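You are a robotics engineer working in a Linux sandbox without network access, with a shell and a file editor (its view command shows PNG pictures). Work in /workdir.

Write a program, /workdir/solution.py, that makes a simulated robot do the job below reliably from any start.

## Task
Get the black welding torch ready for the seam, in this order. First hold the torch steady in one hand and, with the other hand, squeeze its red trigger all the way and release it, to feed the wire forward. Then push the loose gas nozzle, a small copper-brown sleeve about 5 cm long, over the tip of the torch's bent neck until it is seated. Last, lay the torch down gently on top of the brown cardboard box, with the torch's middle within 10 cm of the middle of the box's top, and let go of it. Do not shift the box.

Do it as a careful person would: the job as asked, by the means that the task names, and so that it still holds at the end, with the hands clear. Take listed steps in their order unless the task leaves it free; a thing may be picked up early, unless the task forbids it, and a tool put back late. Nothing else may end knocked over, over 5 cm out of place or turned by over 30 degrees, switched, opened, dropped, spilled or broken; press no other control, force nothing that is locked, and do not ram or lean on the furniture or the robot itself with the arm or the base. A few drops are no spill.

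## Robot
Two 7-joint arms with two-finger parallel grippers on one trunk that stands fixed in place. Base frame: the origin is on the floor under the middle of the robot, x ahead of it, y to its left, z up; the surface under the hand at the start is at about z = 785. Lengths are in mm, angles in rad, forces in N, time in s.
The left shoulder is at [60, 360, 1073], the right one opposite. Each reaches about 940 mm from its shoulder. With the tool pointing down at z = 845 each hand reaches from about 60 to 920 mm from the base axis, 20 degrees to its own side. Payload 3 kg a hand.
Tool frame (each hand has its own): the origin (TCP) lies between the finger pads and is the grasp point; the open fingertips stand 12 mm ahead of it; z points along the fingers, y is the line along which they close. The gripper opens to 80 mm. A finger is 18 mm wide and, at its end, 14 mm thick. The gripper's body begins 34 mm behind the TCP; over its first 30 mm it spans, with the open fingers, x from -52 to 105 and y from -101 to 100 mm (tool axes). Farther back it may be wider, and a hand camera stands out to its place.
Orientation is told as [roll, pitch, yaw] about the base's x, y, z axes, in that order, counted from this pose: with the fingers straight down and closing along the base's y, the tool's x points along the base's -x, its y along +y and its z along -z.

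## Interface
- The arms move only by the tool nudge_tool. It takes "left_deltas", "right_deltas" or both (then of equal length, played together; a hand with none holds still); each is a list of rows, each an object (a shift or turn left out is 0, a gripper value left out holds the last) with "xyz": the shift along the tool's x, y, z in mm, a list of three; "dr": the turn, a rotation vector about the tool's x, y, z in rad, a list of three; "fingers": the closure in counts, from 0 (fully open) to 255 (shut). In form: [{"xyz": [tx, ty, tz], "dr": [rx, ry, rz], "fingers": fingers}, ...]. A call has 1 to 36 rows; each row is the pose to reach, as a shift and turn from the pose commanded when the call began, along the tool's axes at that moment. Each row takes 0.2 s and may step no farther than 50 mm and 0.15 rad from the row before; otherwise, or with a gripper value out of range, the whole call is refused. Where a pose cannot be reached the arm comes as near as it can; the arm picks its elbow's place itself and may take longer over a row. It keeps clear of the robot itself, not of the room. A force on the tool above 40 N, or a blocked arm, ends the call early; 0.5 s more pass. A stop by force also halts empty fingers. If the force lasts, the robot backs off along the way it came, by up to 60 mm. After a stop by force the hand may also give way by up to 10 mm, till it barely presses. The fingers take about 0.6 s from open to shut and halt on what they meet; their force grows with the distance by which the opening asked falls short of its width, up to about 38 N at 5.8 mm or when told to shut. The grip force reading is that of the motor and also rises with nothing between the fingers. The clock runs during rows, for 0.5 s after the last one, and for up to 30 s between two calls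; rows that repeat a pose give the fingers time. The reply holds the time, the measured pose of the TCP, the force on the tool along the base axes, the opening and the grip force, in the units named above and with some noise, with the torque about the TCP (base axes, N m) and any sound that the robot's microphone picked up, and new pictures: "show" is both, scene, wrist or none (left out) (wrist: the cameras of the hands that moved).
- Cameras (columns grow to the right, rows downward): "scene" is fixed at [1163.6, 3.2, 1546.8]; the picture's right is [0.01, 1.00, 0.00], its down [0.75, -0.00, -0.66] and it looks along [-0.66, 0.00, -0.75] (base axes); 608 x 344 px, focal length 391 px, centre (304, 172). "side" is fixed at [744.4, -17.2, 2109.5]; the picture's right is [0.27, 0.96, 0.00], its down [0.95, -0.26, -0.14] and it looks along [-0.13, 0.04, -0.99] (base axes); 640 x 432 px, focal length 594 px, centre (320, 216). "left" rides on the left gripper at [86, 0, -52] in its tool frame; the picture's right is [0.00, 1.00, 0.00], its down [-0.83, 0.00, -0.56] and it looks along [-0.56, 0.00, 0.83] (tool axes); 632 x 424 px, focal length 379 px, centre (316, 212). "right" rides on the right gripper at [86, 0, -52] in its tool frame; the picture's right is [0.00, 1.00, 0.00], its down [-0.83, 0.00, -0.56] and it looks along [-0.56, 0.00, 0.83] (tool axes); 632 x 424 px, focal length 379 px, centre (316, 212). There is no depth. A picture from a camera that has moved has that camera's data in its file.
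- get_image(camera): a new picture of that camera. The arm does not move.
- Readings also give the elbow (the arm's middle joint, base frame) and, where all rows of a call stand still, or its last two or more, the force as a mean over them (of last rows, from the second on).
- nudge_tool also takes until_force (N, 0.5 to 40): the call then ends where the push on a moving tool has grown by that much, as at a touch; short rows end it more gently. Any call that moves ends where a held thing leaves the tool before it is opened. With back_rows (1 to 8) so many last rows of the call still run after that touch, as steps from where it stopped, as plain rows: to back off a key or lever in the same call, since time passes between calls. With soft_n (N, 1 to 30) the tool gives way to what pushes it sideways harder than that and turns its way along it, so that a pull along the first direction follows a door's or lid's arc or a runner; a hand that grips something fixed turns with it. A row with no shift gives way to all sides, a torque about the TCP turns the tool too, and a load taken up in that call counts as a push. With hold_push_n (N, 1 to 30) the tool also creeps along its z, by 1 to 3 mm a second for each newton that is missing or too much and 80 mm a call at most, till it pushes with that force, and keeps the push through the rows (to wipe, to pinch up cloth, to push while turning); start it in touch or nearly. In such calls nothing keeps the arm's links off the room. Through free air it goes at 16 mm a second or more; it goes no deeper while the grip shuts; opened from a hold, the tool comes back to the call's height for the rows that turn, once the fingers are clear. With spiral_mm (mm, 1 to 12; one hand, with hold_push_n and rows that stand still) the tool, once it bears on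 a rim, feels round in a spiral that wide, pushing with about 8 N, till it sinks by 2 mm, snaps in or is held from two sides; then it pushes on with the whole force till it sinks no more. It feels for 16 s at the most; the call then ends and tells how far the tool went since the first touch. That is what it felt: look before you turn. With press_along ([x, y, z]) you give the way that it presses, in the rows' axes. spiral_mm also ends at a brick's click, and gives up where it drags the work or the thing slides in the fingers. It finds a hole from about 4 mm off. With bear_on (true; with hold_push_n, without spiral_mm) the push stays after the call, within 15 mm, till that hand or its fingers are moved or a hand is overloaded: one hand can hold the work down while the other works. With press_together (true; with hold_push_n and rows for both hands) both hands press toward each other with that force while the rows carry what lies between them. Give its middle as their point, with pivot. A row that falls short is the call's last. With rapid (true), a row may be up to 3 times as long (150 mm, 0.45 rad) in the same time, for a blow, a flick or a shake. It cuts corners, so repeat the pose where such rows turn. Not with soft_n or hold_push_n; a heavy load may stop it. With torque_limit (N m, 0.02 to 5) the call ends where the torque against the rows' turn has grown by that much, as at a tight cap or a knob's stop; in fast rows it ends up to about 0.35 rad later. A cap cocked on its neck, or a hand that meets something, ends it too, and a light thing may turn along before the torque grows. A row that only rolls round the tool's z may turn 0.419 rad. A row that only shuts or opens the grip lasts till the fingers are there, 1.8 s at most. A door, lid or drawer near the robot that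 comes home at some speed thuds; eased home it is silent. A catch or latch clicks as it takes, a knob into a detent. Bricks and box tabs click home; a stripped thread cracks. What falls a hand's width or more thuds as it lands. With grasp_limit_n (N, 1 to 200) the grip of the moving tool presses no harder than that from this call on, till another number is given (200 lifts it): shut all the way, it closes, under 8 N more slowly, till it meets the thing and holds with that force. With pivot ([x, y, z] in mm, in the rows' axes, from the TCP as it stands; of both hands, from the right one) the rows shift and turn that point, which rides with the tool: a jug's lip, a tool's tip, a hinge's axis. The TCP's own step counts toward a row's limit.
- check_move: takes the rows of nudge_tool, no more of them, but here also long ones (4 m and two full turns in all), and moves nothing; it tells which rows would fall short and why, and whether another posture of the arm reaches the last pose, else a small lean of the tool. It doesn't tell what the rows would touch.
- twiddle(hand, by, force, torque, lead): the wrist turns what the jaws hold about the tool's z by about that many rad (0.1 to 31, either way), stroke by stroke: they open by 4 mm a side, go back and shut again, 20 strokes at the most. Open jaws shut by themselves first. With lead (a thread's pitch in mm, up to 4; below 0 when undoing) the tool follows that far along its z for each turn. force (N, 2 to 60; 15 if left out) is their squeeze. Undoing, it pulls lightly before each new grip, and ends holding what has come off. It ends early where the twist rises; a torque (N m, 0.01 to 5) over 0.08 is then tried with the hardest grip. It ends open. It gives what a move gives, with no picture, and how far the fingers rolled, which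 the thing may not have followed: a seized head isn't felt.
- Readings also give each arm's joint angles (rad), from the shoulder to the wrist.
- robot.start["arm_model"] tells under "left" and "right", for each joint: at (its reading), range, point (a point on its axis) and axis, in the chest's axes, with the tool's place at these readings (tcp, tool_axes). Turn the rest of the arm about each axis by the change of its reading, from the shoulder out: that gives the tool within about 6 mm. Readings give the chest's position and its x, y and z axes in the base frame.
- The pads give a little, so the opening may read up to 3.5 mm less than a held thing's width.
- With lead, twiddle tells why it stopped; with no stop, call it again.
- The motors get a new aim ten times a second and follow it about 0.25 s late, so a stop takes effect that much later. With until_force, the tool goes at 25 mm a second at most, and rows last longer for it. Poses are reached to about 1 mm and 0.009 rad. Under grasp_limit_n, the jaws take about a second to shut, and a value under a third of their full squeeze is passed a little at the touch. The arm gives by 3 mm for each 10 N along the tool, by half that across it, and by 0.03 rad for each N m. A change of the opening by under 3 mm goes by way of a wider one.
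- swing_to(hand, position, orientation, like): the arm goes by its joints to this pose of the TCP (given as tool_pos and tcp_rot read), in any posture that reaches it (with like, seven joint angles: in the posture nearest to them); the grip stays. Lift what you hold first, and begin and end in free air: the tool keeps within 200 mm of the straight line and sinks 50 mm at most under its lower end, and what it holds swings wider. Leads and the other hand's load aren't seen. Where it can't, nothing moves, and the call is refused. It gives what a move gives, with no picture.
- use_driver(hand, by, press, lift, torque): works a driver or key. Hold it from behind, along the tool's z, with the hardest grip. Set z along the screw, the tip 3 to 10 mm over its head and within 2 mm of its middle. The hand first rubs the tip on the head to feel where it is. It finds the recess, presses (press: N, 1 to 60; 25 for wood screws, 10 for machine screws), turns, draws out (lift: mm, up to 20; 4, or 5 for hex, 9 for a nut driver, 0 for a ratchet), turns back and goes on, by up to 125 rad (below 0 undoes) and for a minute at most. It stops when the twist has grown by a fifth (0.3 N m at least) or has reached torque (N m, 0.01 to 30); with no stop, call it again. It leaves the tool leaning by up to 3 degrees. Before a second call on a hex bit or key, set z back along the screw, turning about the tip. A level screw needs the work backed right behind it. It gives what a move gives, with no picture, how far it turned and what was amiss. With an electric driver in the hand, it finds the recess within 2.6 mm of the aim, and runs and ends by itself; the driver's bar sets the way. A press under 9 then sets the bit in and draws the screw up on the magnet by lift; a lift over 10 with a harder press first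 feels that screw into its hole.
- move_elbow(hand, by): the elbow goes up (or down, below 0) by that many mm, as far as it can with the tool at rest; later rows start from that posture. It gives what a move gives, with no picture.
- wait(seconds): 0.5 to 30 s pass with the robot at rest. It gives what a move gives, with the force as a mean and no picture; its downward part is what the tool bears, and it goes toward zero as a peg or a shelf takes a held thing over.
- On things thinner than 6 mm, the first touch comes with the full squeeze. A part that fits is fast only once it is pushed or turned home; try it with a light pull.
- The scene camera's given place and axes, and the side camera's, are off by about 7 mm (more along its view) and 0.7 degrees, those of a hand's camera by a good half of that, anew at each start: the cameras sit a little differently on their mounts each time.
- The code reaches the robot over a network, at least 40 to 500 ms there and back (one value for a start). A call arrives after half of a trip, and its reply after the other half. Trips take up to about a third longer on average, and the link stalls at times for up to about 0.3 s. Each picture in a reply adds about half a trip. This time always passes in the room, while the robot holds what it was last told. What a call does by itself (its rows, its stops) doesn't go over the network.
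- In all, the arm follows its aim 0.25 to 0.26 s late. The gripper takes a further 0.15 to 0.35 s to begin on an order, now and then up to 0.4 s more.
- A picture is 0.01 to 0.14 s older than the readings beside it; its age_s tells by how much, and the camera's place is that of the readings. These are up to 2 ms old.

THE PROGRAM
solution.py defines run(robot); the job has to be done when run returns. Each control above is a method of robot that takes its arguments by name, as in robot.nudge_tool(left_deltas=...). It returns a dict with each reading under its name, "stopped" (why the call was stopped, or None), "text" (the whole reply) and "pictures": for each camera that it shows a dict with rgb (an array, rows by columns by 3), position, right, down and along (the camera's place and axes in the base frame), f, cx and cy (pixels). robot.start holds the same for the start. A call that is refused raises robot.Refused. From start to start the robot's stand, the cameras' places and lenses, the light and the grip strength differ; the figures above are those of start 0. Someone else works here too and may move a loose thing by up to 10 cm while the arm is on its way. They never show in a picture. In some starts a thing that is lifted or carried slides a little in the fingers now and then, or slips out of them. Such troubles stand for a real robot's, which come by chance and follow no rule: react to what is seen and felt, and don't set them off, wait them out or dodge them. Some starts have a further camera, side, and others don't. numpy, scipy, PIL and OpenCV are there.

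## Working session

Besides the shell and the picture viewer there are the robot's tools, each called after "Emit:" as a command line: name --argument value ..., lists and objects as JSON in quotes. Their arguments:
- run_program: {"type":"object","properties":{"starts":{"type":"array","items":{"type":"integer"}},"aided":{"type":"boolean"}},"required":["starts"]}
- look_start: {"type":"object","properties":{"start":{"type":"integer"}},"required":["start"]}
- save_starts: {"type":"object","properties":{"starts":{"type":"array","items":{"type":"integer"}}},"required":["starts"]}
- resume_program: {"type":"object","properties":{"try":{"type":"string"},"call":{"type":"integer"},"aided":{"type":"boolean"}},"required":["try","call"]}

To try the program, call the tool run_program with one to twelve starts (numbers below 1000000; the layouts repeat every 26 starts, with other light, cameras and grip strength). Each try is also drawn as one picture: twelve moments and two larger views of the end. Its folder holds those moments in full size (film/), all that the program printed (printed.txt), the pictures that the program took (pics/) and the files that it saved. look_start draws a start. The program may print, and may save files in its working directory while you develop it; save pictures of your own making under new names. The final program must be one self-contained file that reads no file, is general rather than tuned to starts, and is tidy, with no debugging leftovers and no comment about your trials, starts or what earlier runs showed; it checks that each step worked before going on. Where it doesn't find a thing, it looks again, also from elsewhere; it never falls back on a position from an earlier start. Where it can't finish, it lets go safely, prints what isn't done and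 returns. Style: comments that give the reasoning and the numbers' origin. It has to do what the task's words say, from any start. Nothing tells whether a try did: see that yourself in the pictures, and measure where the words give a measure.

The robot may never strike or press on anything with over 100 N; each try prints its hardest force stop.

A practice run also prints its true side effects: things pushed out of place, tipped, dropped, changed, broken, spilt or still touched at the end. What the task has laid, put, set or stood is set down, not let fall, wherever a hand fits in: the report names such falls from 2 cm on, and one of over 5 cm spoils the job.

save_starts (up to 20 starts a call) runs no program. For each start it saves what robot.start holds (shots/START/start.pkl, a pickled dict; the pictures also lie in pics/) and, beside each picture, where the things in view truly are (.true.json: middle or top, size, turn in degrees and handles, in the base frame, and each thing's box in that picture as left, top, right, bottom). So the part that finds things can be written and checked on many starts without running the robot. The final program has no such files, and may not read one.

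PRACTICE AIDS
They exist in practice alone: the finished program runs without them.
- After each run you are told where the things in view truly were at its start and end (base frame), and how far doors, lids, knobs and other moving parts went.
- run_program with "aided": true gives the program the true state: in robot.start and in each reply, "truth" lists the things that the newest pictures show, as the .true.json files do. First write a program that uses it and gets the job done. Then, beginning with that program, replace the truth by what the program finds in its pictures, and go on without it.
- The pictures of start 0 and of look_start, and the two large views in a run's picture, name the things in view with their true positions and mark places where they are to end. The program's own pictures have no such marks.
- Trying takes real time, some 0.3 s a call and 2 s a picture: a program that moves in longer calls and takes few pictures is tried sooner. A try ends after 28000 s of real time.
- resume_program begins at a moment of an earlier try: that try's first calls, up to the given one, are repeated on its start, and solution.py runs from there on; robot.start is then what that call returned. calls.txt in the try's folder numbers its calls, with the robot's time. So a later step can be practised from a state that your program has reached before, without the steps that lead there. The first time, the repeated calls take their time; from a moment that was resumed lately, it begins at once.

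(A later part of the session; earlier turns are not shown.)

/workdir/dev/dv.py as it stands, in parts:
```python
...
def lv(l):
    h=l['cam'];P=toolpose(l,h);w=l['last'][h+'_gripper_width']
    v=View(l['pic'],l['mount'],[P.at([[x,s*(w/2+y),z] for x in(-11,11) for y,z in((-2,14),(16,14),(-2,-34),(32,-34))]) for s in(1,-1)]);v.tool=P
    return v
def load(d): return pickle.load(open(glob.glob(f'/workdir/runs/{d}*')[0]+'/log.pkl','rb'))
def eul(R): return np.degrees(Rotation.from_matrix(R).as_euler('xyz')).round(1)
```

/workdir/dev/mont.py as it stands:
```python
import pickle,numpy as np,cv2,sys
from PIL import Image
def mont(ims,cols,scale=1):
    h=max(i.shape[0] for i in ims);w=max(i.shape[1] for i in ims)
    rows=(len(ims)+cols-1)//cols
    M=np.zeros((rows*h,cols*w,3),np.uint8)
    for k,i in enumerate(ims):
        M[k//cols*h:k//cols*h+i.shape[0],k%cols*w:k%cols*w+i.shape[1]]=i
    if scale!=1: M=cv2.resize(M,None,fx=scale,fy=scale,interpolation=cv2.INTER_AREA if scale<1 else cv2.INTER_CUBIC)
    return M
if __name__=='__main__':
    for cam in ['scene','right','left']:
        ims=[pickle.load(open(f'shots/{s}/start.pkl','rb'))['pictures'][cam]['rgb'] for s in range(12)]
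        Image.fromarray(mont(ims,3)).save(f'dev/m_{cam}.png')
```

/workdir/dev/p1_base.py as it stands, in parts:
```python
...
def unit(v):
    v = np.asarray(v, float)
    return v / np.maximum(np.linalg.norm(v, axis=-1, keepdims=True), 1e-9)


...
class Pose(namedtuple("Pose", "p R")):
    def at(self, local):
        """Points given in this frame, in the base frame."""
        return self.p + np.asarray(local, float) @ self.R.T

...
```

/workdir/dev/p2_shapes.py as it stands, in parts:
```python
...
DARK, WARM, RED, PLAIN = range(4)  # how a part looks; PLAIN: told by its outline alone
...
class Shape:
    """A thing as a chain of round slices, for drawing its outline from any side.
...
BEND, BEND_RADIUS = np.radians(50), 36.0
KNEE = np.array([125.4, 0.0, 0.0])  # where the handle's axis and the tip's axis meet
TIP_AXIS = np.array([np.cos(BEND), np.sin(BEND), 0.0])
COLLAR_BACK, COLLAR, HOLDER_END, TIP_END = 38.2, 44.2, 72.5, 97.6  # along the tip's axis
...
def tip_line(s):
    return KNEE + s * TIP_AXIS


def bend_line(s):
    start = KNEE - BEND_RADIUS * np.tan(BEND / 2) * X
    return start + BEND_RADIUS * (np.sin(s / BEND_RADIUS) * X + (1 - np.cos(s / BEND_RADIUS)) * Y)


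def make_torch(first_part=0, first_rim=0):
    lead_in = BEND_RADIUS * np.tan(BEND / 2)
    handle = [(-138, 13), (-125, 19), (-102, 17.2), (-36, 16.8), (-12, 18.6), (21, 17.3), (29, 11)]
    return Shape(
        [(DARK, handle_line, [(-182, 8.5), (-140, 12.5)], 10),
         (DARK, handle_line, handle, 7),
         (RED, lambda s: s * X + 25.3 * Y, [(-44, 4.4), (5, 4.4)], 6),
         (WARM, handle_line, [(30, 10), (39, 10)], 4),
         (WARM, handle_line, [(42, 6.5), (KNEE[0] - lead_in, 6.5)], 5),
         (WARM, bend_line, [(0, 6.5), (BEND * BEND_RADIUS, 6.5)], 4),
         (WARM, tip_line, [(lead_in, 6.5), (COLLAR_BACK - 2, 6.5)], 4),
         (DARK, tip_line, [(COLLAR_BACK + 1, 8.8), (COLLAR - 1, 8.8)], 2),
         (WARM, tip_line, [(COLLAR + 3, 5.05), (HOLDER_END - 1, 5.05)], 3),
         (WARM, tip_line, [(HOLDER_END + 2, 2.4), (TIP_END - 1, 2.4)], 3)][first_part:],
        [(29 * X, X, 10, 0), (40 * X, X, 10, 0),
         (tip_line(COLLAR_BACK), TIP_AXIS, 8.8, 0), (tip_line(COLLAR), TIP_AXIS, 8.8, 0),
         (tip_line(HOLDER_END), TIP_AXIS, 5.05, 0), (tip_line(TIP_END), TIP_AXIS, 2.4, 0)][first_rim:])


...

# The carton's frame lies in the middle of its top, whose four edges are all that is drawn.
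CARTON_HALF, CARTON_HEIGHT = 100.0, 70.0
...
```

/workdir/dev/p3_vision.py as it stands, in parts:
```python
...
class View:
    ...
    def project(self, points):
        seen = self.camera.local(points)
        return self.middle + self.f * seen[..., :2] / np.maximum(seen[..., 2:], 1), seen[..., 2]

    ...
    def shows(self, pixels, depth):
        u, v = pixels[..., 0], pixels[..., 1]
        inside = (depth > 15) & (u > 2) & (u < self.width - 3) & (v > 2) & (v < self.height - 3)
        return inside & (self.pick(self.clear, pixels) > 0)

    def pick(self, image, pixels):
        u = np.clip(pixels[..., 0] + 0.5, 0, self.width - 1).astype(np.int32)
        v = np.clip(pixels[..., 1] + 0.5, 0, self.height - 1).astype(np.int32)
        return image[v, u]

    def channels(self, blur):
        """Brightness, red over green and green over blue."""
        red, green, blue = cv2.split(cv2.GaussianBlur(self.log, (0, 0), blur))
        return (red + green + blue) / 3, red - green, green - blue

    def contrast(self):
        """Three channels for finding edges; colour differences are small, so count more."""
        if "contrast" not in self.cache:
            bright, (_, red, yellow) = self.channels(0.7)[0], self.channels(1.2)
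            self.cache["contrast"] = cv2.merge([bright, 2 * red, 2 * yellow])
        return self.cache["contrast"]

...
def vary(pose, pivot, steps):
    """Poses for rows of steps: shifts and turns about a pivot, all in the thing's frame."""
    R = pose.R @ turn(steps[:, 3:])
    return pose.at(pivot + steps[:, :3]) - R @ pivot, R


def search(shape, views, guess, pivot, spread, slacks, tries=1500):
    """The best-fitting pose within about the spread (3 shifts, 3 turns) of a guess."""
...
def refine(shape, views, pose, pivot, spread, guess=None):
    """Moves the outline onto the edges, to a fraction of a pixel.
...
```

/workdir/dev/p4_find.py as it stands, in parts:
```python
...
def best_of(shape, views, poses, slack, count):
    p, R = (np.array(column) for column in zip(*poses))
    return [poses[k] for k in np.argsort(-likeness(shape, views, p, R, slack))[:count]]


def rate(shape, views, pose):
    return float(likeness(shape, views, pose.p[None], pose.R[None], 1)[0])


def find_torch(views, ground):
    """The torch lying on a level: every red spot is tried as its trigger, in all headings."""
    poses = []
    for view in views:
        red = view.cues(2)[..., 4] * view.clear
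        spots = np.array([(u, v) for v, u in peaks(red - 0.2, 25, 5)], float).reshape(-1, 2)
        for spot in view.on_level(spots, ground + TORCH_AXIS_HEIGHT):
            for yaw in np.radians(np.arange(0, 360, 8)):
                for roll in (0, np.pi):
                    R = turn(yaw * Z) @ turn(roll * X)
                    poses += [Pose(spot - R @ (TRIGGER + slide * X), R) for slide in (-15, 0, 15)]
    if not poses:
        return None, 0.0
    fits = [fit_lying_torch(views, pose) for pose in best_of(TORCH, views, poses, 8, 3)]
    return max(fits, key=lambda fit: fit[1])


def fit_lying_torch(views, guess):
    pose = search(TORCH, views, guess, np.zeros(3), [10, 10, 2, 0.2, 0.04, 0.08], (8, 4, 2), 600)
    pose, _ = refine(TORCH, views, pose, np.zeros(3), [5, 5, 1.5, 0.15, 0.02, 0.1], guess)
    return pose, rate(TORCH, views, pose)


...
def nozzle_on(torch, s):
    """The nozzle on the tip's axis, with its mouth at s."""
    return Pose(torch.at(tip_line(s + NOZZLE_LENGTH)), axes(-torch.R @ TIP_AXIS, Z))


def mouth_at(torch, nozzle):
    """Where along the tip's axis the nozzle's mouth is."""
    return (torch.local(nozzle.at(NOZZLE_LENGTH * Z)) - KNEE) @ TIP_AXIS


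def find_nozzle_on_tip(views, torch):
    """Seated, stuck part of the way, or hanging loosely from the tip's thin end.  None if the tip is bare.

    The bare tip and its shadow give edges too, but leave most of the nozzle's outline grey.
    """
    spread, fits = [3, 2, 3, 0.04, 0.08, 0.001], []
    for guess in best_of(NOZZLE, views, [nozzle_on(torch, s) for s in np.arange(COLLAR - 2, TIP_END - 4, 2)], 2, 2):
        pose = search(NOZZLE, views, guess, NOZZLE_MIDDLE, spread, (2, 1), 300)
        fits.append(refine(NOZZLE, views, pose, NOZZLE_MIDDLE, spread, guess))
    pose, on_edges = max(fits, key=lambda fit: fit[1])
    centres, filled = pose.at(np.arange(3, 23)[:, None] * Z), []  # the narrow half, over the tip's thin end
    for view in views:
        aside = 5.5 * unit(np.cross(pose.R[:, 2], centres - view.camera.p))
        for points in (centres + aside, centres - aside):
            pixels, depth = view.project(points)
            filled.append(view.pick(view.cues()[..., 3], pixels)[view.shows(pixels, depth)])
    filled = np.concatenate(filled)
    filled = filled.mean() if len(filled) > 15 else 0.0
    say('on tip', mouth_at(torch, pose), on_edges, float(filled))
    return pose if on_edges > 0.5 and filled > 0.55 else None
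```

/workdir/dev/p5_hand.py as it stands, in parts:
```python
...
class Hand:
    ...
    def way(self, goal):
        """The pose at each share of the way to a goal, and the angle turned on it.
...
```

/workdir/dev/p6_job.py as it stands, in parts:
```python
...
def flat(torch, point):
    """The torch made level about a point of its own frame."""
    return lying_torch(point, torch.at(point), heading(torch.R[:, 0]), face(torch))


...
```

View /workdir/dev/v.png

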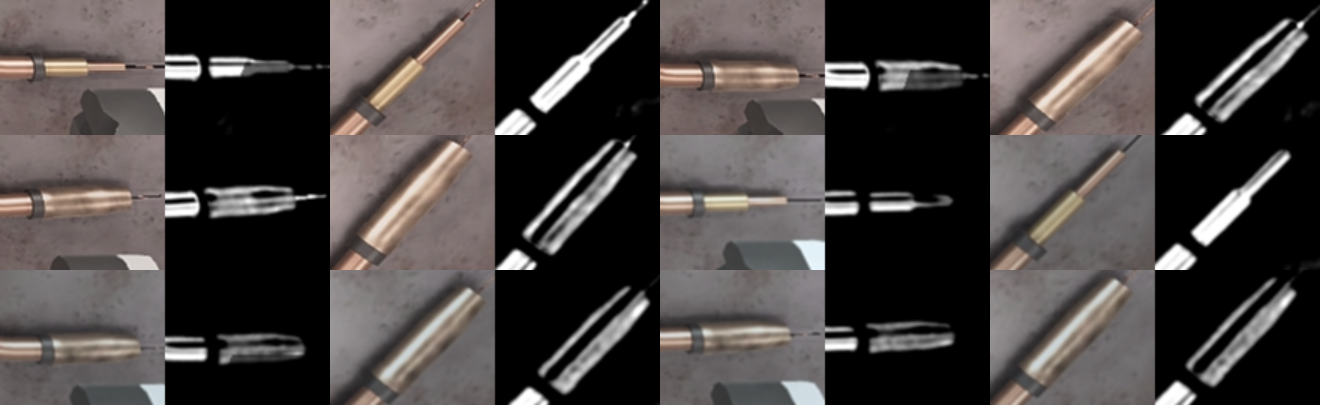

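```bash
cd /workdir; python3 - <<'E'
p='/workdir/dev/p2_shapes.py'; s=open(p).read()
i=s.index('def make_torch'); j=s.index("# The carton's frame")
s=s[:i]+'''LEAD_IN = BEND_RADIUS * np.tan(BEND / 2)  # from either end of the bend to the knee
HANDLE_PARTS = [
    (DARK, handle_line, [(-182, 8.5), (-140, 12.5)], 10),
    (DARK, handle_line, [(-138, 13), (-125, 19), (-102, 17.2), (-36, 16.8), (-12, 18.6), (21, 17.3), (29, 11)], 7),
    (RED, lambda s: s * X + 25.3 * Y, [(-44, 4.4), (5, 4.4)], 6),
    (WARM, handle_line, [(30, 10), (39, 10)], 4),
    (WARM, handle_line, [(42, 6.5), (KNEE[0] - LEAD_IN, 6.5)], 5)]
HANDLE_RIMS = [(29 * X, X, 10, 0), (40 * X, X, 10, 0)]
BEND_PARTS = [
    (WARM, bend_line, [(0, 6.5), (BEND * BEND_RADIUS, 6.5)], 4),
    (WARM, tip_line, [(LEAD_IN, 6.5), (COLLAR_BACK - 2, 6.5)], 4),
    (DARK, tip_line, [(COLLAR_BACK + 1, 8.8), (COLLAR - 1, 8.8)], 2)]
BEND_RIMS = [(tip_line(COLLAR_BACK), TIP_AXIS, 8.8, 0), (tip_line(COLLAR), TIP_AXIS, 8.8, 0)]
TIP_PARTS = [
    (WARM, tip_line, [(COLLAR + 3, 5.05), (HOLDER_END - 1, 5.05)], 3),
    (WARM, tip_line, [(HOLDER_END + 2, 2.4), (TIP_END - 1, 2.4)], 3)]
TIP_RIMS = [(tip_line(HOLDER_END), TIP_AXIS, 5.05, 0), (tip_line(TIP_END), TIP_AXIS, 2.4, 0)]
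TORCH = Shape(HANDLE_PARTS + BEND_PARTS + TIP_PARTS, HANDLE_RIMS + BEND_RIMS + TIP_RIMS)
TIP = Shape(BEND_PARTS + TIP_PARTS, BEND_RIMS + TIP_RIMS)

# The nozzle's frame: z runs from its narrow end to its mouth, the wide end, which goes
# onto the torch first and on which it stands.  Measured like the torch.
NOZZLE_LENGTH, NOZZLE_RADIUS = 53.0, 9.0
NOZZLE_MIDDLE = NOZZLE_LENGTH / 2 * Z
NOZZLE_PROFILE = [(1, 7.3), (18, NOZZLE_RADIUS), (NOZZLE_LENGTH - 1, NOZZLE_RADIUS)]
NOZZLE = Shape(
    [(WARM, lambda s: s * Z, NOZZLE_PROFILE, 2.5)],
    [(0 * Z, Z, 7.2, -1), (0 * Z, Z, 5.6, -2), (NOZZLE_LENGTH * Z, Z, NOZZLE_RADIUS, 1)])

# The torch with the nozzle seated, its mouth against the black collar.
CAPPED = Shape(
    HANDLE_PARTS + BEND_PARTS + [(WARM, lambda s: tip_line(COLLAR + NOZZLE_LENGTH - s), NOZZLE_PROFILE, 3)],
    HANDLE_RIMS + BEND_RIMS)

'''+s[j:]
s=s.replace("start = KNEE - BEND_RADIUS * np.tan(BEND / 2) * X","start = KNEE - LEAD_IN * X")
s=s.replace("LEAD_IN = BEND_RADIUS * np.tan(BEND / 2)  # from either end of the bend to the knee\n","")
s=s.replace("TIP_AXIS = np.array","LEAD_IN = BEND_RADIUS * np.tan(BEND / 2)  # from either end of the bend to the knee\nTIP_AXIS = np.array",1)
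open(p,'w').write(s)

p='/workdir/dev/p4_find.py'; s=open(p).read()
s=s.replace("fits = [fit_lying_torch(views, pose) for","fits = [fit_lying_torch(TORCH, views, pose) for")
s=s.replace('''def fit_lying_torch(views, guess):
    pose = search(TORCH, views, guess, np.zeros(3), [10, 10, 2, 0.2, 0.04, 0.08], (8, 4, 2), 600)
    pose, _ = refine(TORCH, views, pose, np.zeros(3), [5, 5, 1.5, 0.15, 0.02, 0.1], guess)
    return pose, rate(TORCH, views, pose)''','''def fit_lying_torch(shape, views, guess):
    pose = search(shape, views, guess, np.zeros(3), [10, 10, 2, 0.2, 0.04, 0.08], (8, 4, 2), 600)
    pose, _ = refine(shape, views, pose, np.zeros(3), [5, 5, 1.5, 0.15, 0.02, 0.1], guess)
    return pose, rate(shape, views, pose)''')
i=s.index('def find_nozzle_on_tip')
s=s[:i]+'''def find_nozzle_on_tip(views, torch):
    """Seated, stuck part of the way, or hanging loosely from the tip's thin end.  None if the tip is bare.

    The bare tip and its shadow give edges too.  But on one side at least, the outline of
    the nozzle's narrow half then holds the same colour as what lies next to it.
    """
    spread, fits = [3, 2, 3, 0.04, 0.08, 0.001], []
    for guess in best_of(NOZZLE, views, [nozzle_on(torch, s) for s in np.arange(COLLAR - 2, TIP_END - 4, 2)], 2, 2):
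        pose = search(NOZZLE, views, guess, NOZZLE_MIDDLE, spread, (2, 1), 300)
        fits.append(refine(NOZZLE, views, pose, NOZZLE_MIDDLE, spread, guess))
    pose, on_edges = max(fits, key=lambda fit: fit[1])
    centres, contrasts = pose.at(np.arange(3, 23)[:, None] * Z), []
    for view in views:
        colour = np.dstack(view.channels(1.0)[1:])
        aside = unit(np.cross(pose.R[:, 2], centres - view.camera.p))
        pixels, depth = view.project(centres + np.reshape([6, -6, 13, -13], (4, 1, 1)) * aside)
        shown = view.shows(pixels, depth).all(0)
        if shown.sum() > 8:
            samples = view.pick(colour, pixels[:, shown]).mean(1)
            contrasts.append(abs(samples[:2] - samples[2:]).sum(1).min())
    say('on tip', mouth_at(torch, pose), on_edges, np.round(contrasts, 3))
    return pose if on_edges > 0.5 and contrasts and np.mean(contrasts) > 0.045 else None


'''
open(p,'w').write(s)
E
cat > dev/t.py <<'E'
exec(open('/workdir/dev/dv.py').read())
def say(*a): print('   ',*[round(x,2) if isinstance(x,float) else x for x in a],end='')
for run in sys.argv[1:]:
  L=load(run)
  for k in range(len(L)-1):
    a,b=L[k],L[k+1]
    if a['cam']=='right' and b['cam']=='right' and 'two_views' in a['tag'] and 'two_views' in b['tag'] and a['last']['right_tcp_rot'][2]>0.3 and a['last']['right_tool_pos'][2]<1040:
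        vs=[lv(a),lv(b)]
        t,su=find_torch(vs,785.)
        t2,s2=fit_lying_torch(CAPPED,vs,flat(t,np.zeros(3)))
        n=find_nozzle_on_tip(vs,t2)
        print('  ',run[4:],a['tag'][:3],eul(t.R),'%.2f'%su,eul(t2.R),'%.2f'%s2,n is not None)
E
python3 dev/t.py 022_start202 022_start0 022_start203
```

```text
    on tip 47.93 0.58 [0.006]   start202 25  [  2.1   0.5 130.3] 0.64 [  8.9   0.1 128.9] 0.58 False
    on tip 43.09 0.63 [0.01]   start202 48  [-1.1  2.1 80.6] 0.78 [-1.1  2.  80.6] 0.75 False
    on tip 44.88 0.61 [0.003]   start202 84  [-0.7  2.1 81.6] 0.78 [ 0.2  2.1 81.6] 0.75 False
    on tip 44.44 0.61 [0.003]   start202 135 [-0.4  2.2 82.1] 0.79 [-0.3  2.1 82.1] 0.76 False
    on tip 44.65 0.65 [0.027]   start202 228 [-10.2   2.1  82. ] 0.74 [-9.7  1.7 82.3] 0.74 False
    on tip 44.76 0.82 [0.206 0.227]   start202 254 [ 3.   2.4 86.8] 0.76 [ 0.7  1.9 86.9] 0.76 True
    on tip 45.77 0.86 [0.036 0.039]   start202 280 [ 2.6  2.3 88.3] 0.74 [-8.   1.9 88.5] 0.73 False
    on tip 46.68 0.86 [0.04  0.034]   start202 305 [-1.2  1.5 89.6] 0.75 [-8.3  1.8 89.6] 0.73 False
    on tip 42.54 0.45 [0.003]   start0 25  [  1.1   0.5 130.3] 0.64 [ 11.    0.  130.5] 0.56 False
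    on tip 42.17 0.45 [0.006]   start0 48  [-1.   1.8 82. ] 0.78 [ 0.9  2.  81.9] 0.72 False
    on tip 42.27 0.42 [0.003]   start0 85  [-0.5  1.9 83.7] 0.77 [ 1.4  2.1 83.6] 0.73 False
    on tip 42.12 0.44 [0.004]   start0 114 [-1.   1.7 83.8] 0.77 [ 1.3  2.1 83.6] 0.72 False
    on tip 44.94 0.47 [0.002]   start0 146 [-0.9  1.8 83.7] 0.78 [ 1.9  2.1 83.6] 0.73 False
    on tip 42.17 0.36 [0.002]   start0 177 [-0.4  2.  83.6] 0.78 [ 1.5  2.1 83.6] 0.73 False
    on tip 46.72 0.8 [0.026]   start0 273 [-11.4   1.8  83.4] 0.74 [-7.   1.6 83.4] 0.70 False
    on tip 46.56 0.75 [0.022]   start0 298 [-12.1   1.7  84.4] 0.73 [-7.7  1.6 84.3] 0.70 False
    on tip 43.92 0.79 [0.182]   start0 323 [ 2.   2.  85.4] 0.73 [-1.8  1.3 85.5] 0.72 True
    on tip 43.65 0.77 [0.156 0.181]   start0 348 [ 1.9  2.  86.9] 0.73 [-1.1  1.2 86.9] 0.72 True
    on tip 45.32 0.6 [0.009]   start203 25  [  2.3   0.8 130.1] 0.63 [  7.7   0.6 129.1] 0.58 False
    on tip 44.65 0.55 [0.005]   start203 47  [-2.1  1.8 81.5] 0.79 [-0.4  2.  81.4] 0.74 False
    on tip 45.07 0.47 [0.003]   start203 84  [-1.6  1.9 82.9] 0.79 [ 0.6  2.  82.9] 0.73 False
    on tip 45.44 0.42 [0.001]   start203 134 [-1.6  1.9 82.9] 0.79 [-0.   1.9 82.9] 0.74 False
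    on tip 44.62 0.47 [0.002]   start203 167 [-1.5  1.9 82.9] 0.79 [ 0.1  2.  82.9] 0.74 False
    on tip 46.77 0.53 [0.042]   start203 198 [-1.4  1.8 82.9] 0.78 [-0.3  1.9 82.9] 0.74 False
```

```bash
cd /workdir; python3 - <<'E'
p='/workdir/dev/p4_find.py'; s=open(p).read()
i=s.index('def find_nozzle_on_tip')
s=s[:i]+'''def stands_out(views, p, R):
    """How much yellower the nozzle's outline is inside than just outside, for many poses.

    Only its narrow half counts: over the other half even a bare tip is of yellow brass.
    """
    centres, beyond = (p[:, None] + np.arange(*span)[:, None] * R[:, None, :, 2] for span in ((1, 24, 2), (-5, 0, 2)))
    steps = []
    for view in views:
        tint = view.tint()
        aside = unit(np.cross(R[:, None, :, 2], centres - view.camera.p))

        def mean(points):
            pixels, depth = view.project(points)
            return np.where(view.shows(pixels, depth), view.pick(tint, pixels), 0.02).mean(1)

        sides = [(mean(centres + 6 * way), mean(centres + 11 * way), mean(beyond + 4 * way[:, :3]),
                  mean(centres[:, :3] + 4 * way[:, :3])) for way in (aside, -aside)]
        steps.append(np.min([(2 * (inside - outside) + end - past) / 3 for inside, outside, past, end in sides], 0))
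    return np.mean(steps, 0)


def find_nozzle_on_tip(views, torch):
    """Seated, stuck part of the way, or hanging loosely from the tip's thin end.  None if the tip is bare."""
    random, seated = np.random.default_rng(0), nozzle_on(torch, COLLAR)
    steps = random.normal(size=(6000, 6)) * [3, 2, 0, 0.03, 0.05, 0]
    steps[:, 2] = -random.uniform(-4, TIP_END - COLLAR - 4, len(steps))
    p, R = vary(seated, NOZZLE_LENGTH * Z, steps)
    score = stands_out(views, p, R)
    best = np.argsort(-score)[:10]
    p, R = vary(seated, NOZZLE_LENGTH * Z, steps[best].mean(0, keepdims=True))
    pose = Pose(p[0], R[0])
    pose2, on_edges = refine(NOZZLE, views, pose, NOZZLE_MIDDLE, [1, 1, 2, 0.02, 0.02, 0.001])
    say('on tip', mouth_at(torch, pose), steps[best].mean(0)[:2].round(1), float(score.max() * 100), mouth_at(torch, pose2), on_edges, float(100*stands_out(views,pose2.p[None],pose2.R[None])[0]))
    return pose if score.max() > 0.03 else None


'''
open(p,'w').write(s)
p='/workdir/dev/p3_vision.py'; s=open(p).read()
s=s.replace('''    def contrast(self):''','''    def tint(self):
        """High on the nozzle, highlights and all; rust and bare copper are redder."""
        _, red, yellow = self.channels(1.0)
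        return np.minimum(yellow - 0.6 * red, 0.12)

    def contrast(self):''')
open(p,'w').write(s)
E
cat > dev/t.py <<'E'
exec(open('/workdir/dev/dv.py').read())
def say(*a): print('   ',*[round(x,2) if isinstance(x,float) else x for x in a],end='')
STUMP=Shape(HANDLE_PARTS+BEND_PARTS,HANDLE_RIMS+BEND_RIMS)
for run in sys.argv[1:]:
  L=load(run)
  for k in range(len(L)-1):
    a,b=L[k],L[k+1]
    if a['cam']=='right' and b['cam']=='right' and 'two_views' in a['tag'] and 'two_views' in b['tag'] and a['last']['right_tcp_rot'][2]>0.3 and a['last']['right_tool_pos'][2]<1040:
        vs=[lv(a),lv(b)]
        t,su=find_torch(vs,785.)
        t2,s2=fit_lying_torch(STUMP,vs,flat(t,np.zeros(3)))
        n=find_nozzle_on_tip(vs,t2)
        print('  ',run[4:],a['tag'][:3],eul(t.R),'%.2f'%su,eul(t2.R),'%.2f'%s2,n is not None)
E
python3 dev/t.py 022_start202 022_start0 022_start203
```

```text
    on tip 47.97 [-0.9  0.8] 0.45 46.89 0.1 0.27   start202 25  [  2.1   0.5 130.3] 0.64 [  0.5   0.  130.5] 0.65 False
    on tip 78.81 [1.2 1.6] 0.41 78.95 0.31 -0.47   start202 48  [-1.1  2.1 80.6] 0.78 [ 0.3  2.1 80.5] 0.77 False
    on tip 90.53 [-0.3 -0.8] 0.77 90.6 0.34 0.63   start202 84  [-0.7  2.1 81.6] 0.78 [ 1.2  2.2 81.6] 0.77 False
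    on tip 49.65 [-3.9  2. ] 0.54 49.06 0.54 -0.06   start202 135 [-0.4  2.2 82.1] 0.79 [ 0.1  2.1 82.1] 0.79 False
    on tip 44.94 [-0.7 -0.1] 3.29 44.6 0.79 3.29   start202 228 [-10.2   2.1  82. ] 0.74 [ 2.7  2.2 82. ] 0.75 True
    on tip 45.91 [ 5.4 -1.8] 6.97 44.76 0.77 6.2   start202 254 [ 3.   2.4 86.8] 0.76 [-7.9  2.  87. ] 0.76 True
    on tip 45.37 [-2.1  0. ] 6.68 45.06 0.73 6.43   start202 280 [ 2.6  2.3 88.3] 0.74 [ 3.   2.  88.5] 0.74 True
    on tip 45.24 [ 5.1 -2.2] 6.34 44.34 0.8 5.6   start202 305 [-1.2  1.5 89.6] 0.75 [-8.3  1.7 89.7] 0.76 True
    on tip 58.21 [0.4 1.4] 0.51 57.93 0.1 -0.05   start0 25  [  1.1   0.5 130.3] 0.64 [  0.8   0.5 130.3] 0.64 False
    on tip 82.1 [-2.6  2.3] 0.76 82.16 0.22 0.76   start0 48  [-1.   1.8 82. ] 0.78 [ 1.8  2.  81.9] 0.76 False
    on tip 44.94 [-5.7  0.4] 0.79 44.8 0.56 0.68   start0 85  [-0.5  1.9 83.7] 0.77 [-0.9  0.7 84.5] 0.75 False
    on tip 51.55 [-0.8  0.4] 0.99 51.11 0.47 0.92   start0 114 [-1.   1.7 83.8] 0.77 [-9.9  1.5 83.8] 0.77 False
    on tip 45.1 [-2.5  2.4] 0.97 45.08 0.36 0.76   start0 146 [-0.9  1.8 83.7] 0.78 [ 2.2  2.1 83.6] 0.75 False
    on tip 47.45 [-4.5  2.2] 0.85 46.46 0.54 0.87   start0 177 [-0.4  2.  83.6] 0.78 [ 1.6  1.7 83.9] 0.75 False
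    on tip 45.0 [-0.5  2.3] 4.95 45.55 0.33 4.3   start0 273 [-11.4   1.8  83.4] 0.74 [ 3.1  1.7 83.4] 0.74 True
    on tip 47.5 [ 2.4 -1.4] 5.96 45.84 0.81 4.27   start0 298 [-12.1   1.7  84.4] 0.73 [-8.   1.5 84.4] 0.76 True
    on tip 45.34 [ 6.1 -1. ] 6.89 44.88 0.73 6.07   start0 323 [ 2.   2.  85.4] 0.73 [-9.2  1.6 85.6] 0.75 True
    on tip 45.75 [ 4.8 -1.7] 6.55 44.9 0.67 6.14   start0 348 [ 1.9  2.  86.9] 0.73 [-8.   1.5 87.1] 0.75 True
    on tip 44.86 [-2.3  0.6] 0.38 44.51 0.48 0.09   start203 25  [  2.3   0.8 130.1] 0.63 [  0.2   0.2 130.4] 0.64 False
    on tip 45.36 [-3.  2.] 0.97 44.85 0.57 0.93   start203 47  [-2.1  1.8 81.5] 0.79 [-0.2  2.  81.4] 0.75 False
    on tip 44.51 [-1.7 -1.4] 0.82 44.69 0.62 -0.57   start203 84  [-1.6  1.9 82.9] 0.79 [ 0.3  2.  82.9] 0.76 False
    on tip 54.62 [ 3.2 -2.7] 0.56 54.27 0.55 0.11   start203 134 [-1.6  1.9 82.9] 0.79 [ 0.5  2.  82.9] 0.75 False
    on tip 45.01 [ 1.5 -1. ] 0.82 45.1 0.51 0.09   start203 167 [-1.5  1.9 82.9] 0.79 [ 0.2  2.  82.9] 0.76 False
    on tip 58.42 [ 3. -3.] 2.23 57.96 0.49 -0.64   start203 198 [-1.4  1.8 82.9] 0.78 [-10.4   1.7  83. ] 0.77 False
```

```bash
cd /workdir; cat > dev/t2.py <<'E'
exec(open('/workdir/dev/dv.py').read())
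for run in sys.argv[1:]:
  L=load(run); out=[]
  for l in L:
    if 'two_views' in l['tag'] and l['cam']=='right':
        for t in l['last'].get('truth',[]):
            if t['name']=='torch trigger':
                w=np.array(t['axis']); a=np.radians(83); out.append((l['tag'].split()[0],round(float(np.degrees(w@[np.sin(a),-np.cos(a),0])),1),round(float(np.degrees(-w@[np.cos(a),np.sin(a),0])),1)))
  print(run,out[::3])
E
python3 dev/t2.py 022_start202 022_start0 022_start203
```

```text
022_start202 [('21', 0.5, -0.6), ('27', 0.5, -0.6), ('80', -2.1, -2.6), ('86', -2.1, -2.6), ('135', -2.1, -2.6), ('226', -0.9, -2.8), ('250', -0.3, -2.8), ('256', -0.3, -2.8), ('280', -0.9, -2.8), ('303', -0.9, -2.8)]
022_start0 [('21', 0.5, -0.6), ('27', 0.5, -0.6), ('81', -2.1, -2.6), ('87', -2.1, -2.6), ('114', -2.1, -2.6), ('144', -2.1, -2.6), ('173', -2.1, -2.6), ('179', -2.1, -2.6), ('273', -1.4, -2.1), ('296', -0.8, -2.2), ('319', -0.9, -2.8), ('325', -0.9, -2.8), ('348', -0.9, -2.8)]
022_start203 [('21', 0.5, -0.6), ('27', 0.5, -0.6), ('80', -3.8, -2.4), ('86', -3.8, -2.4), ('134', -3.8, -2.4), ('165', -3.8, -2.4), ('194', -3.8, -2.4), ('200', -3.8, -2.4)]
```

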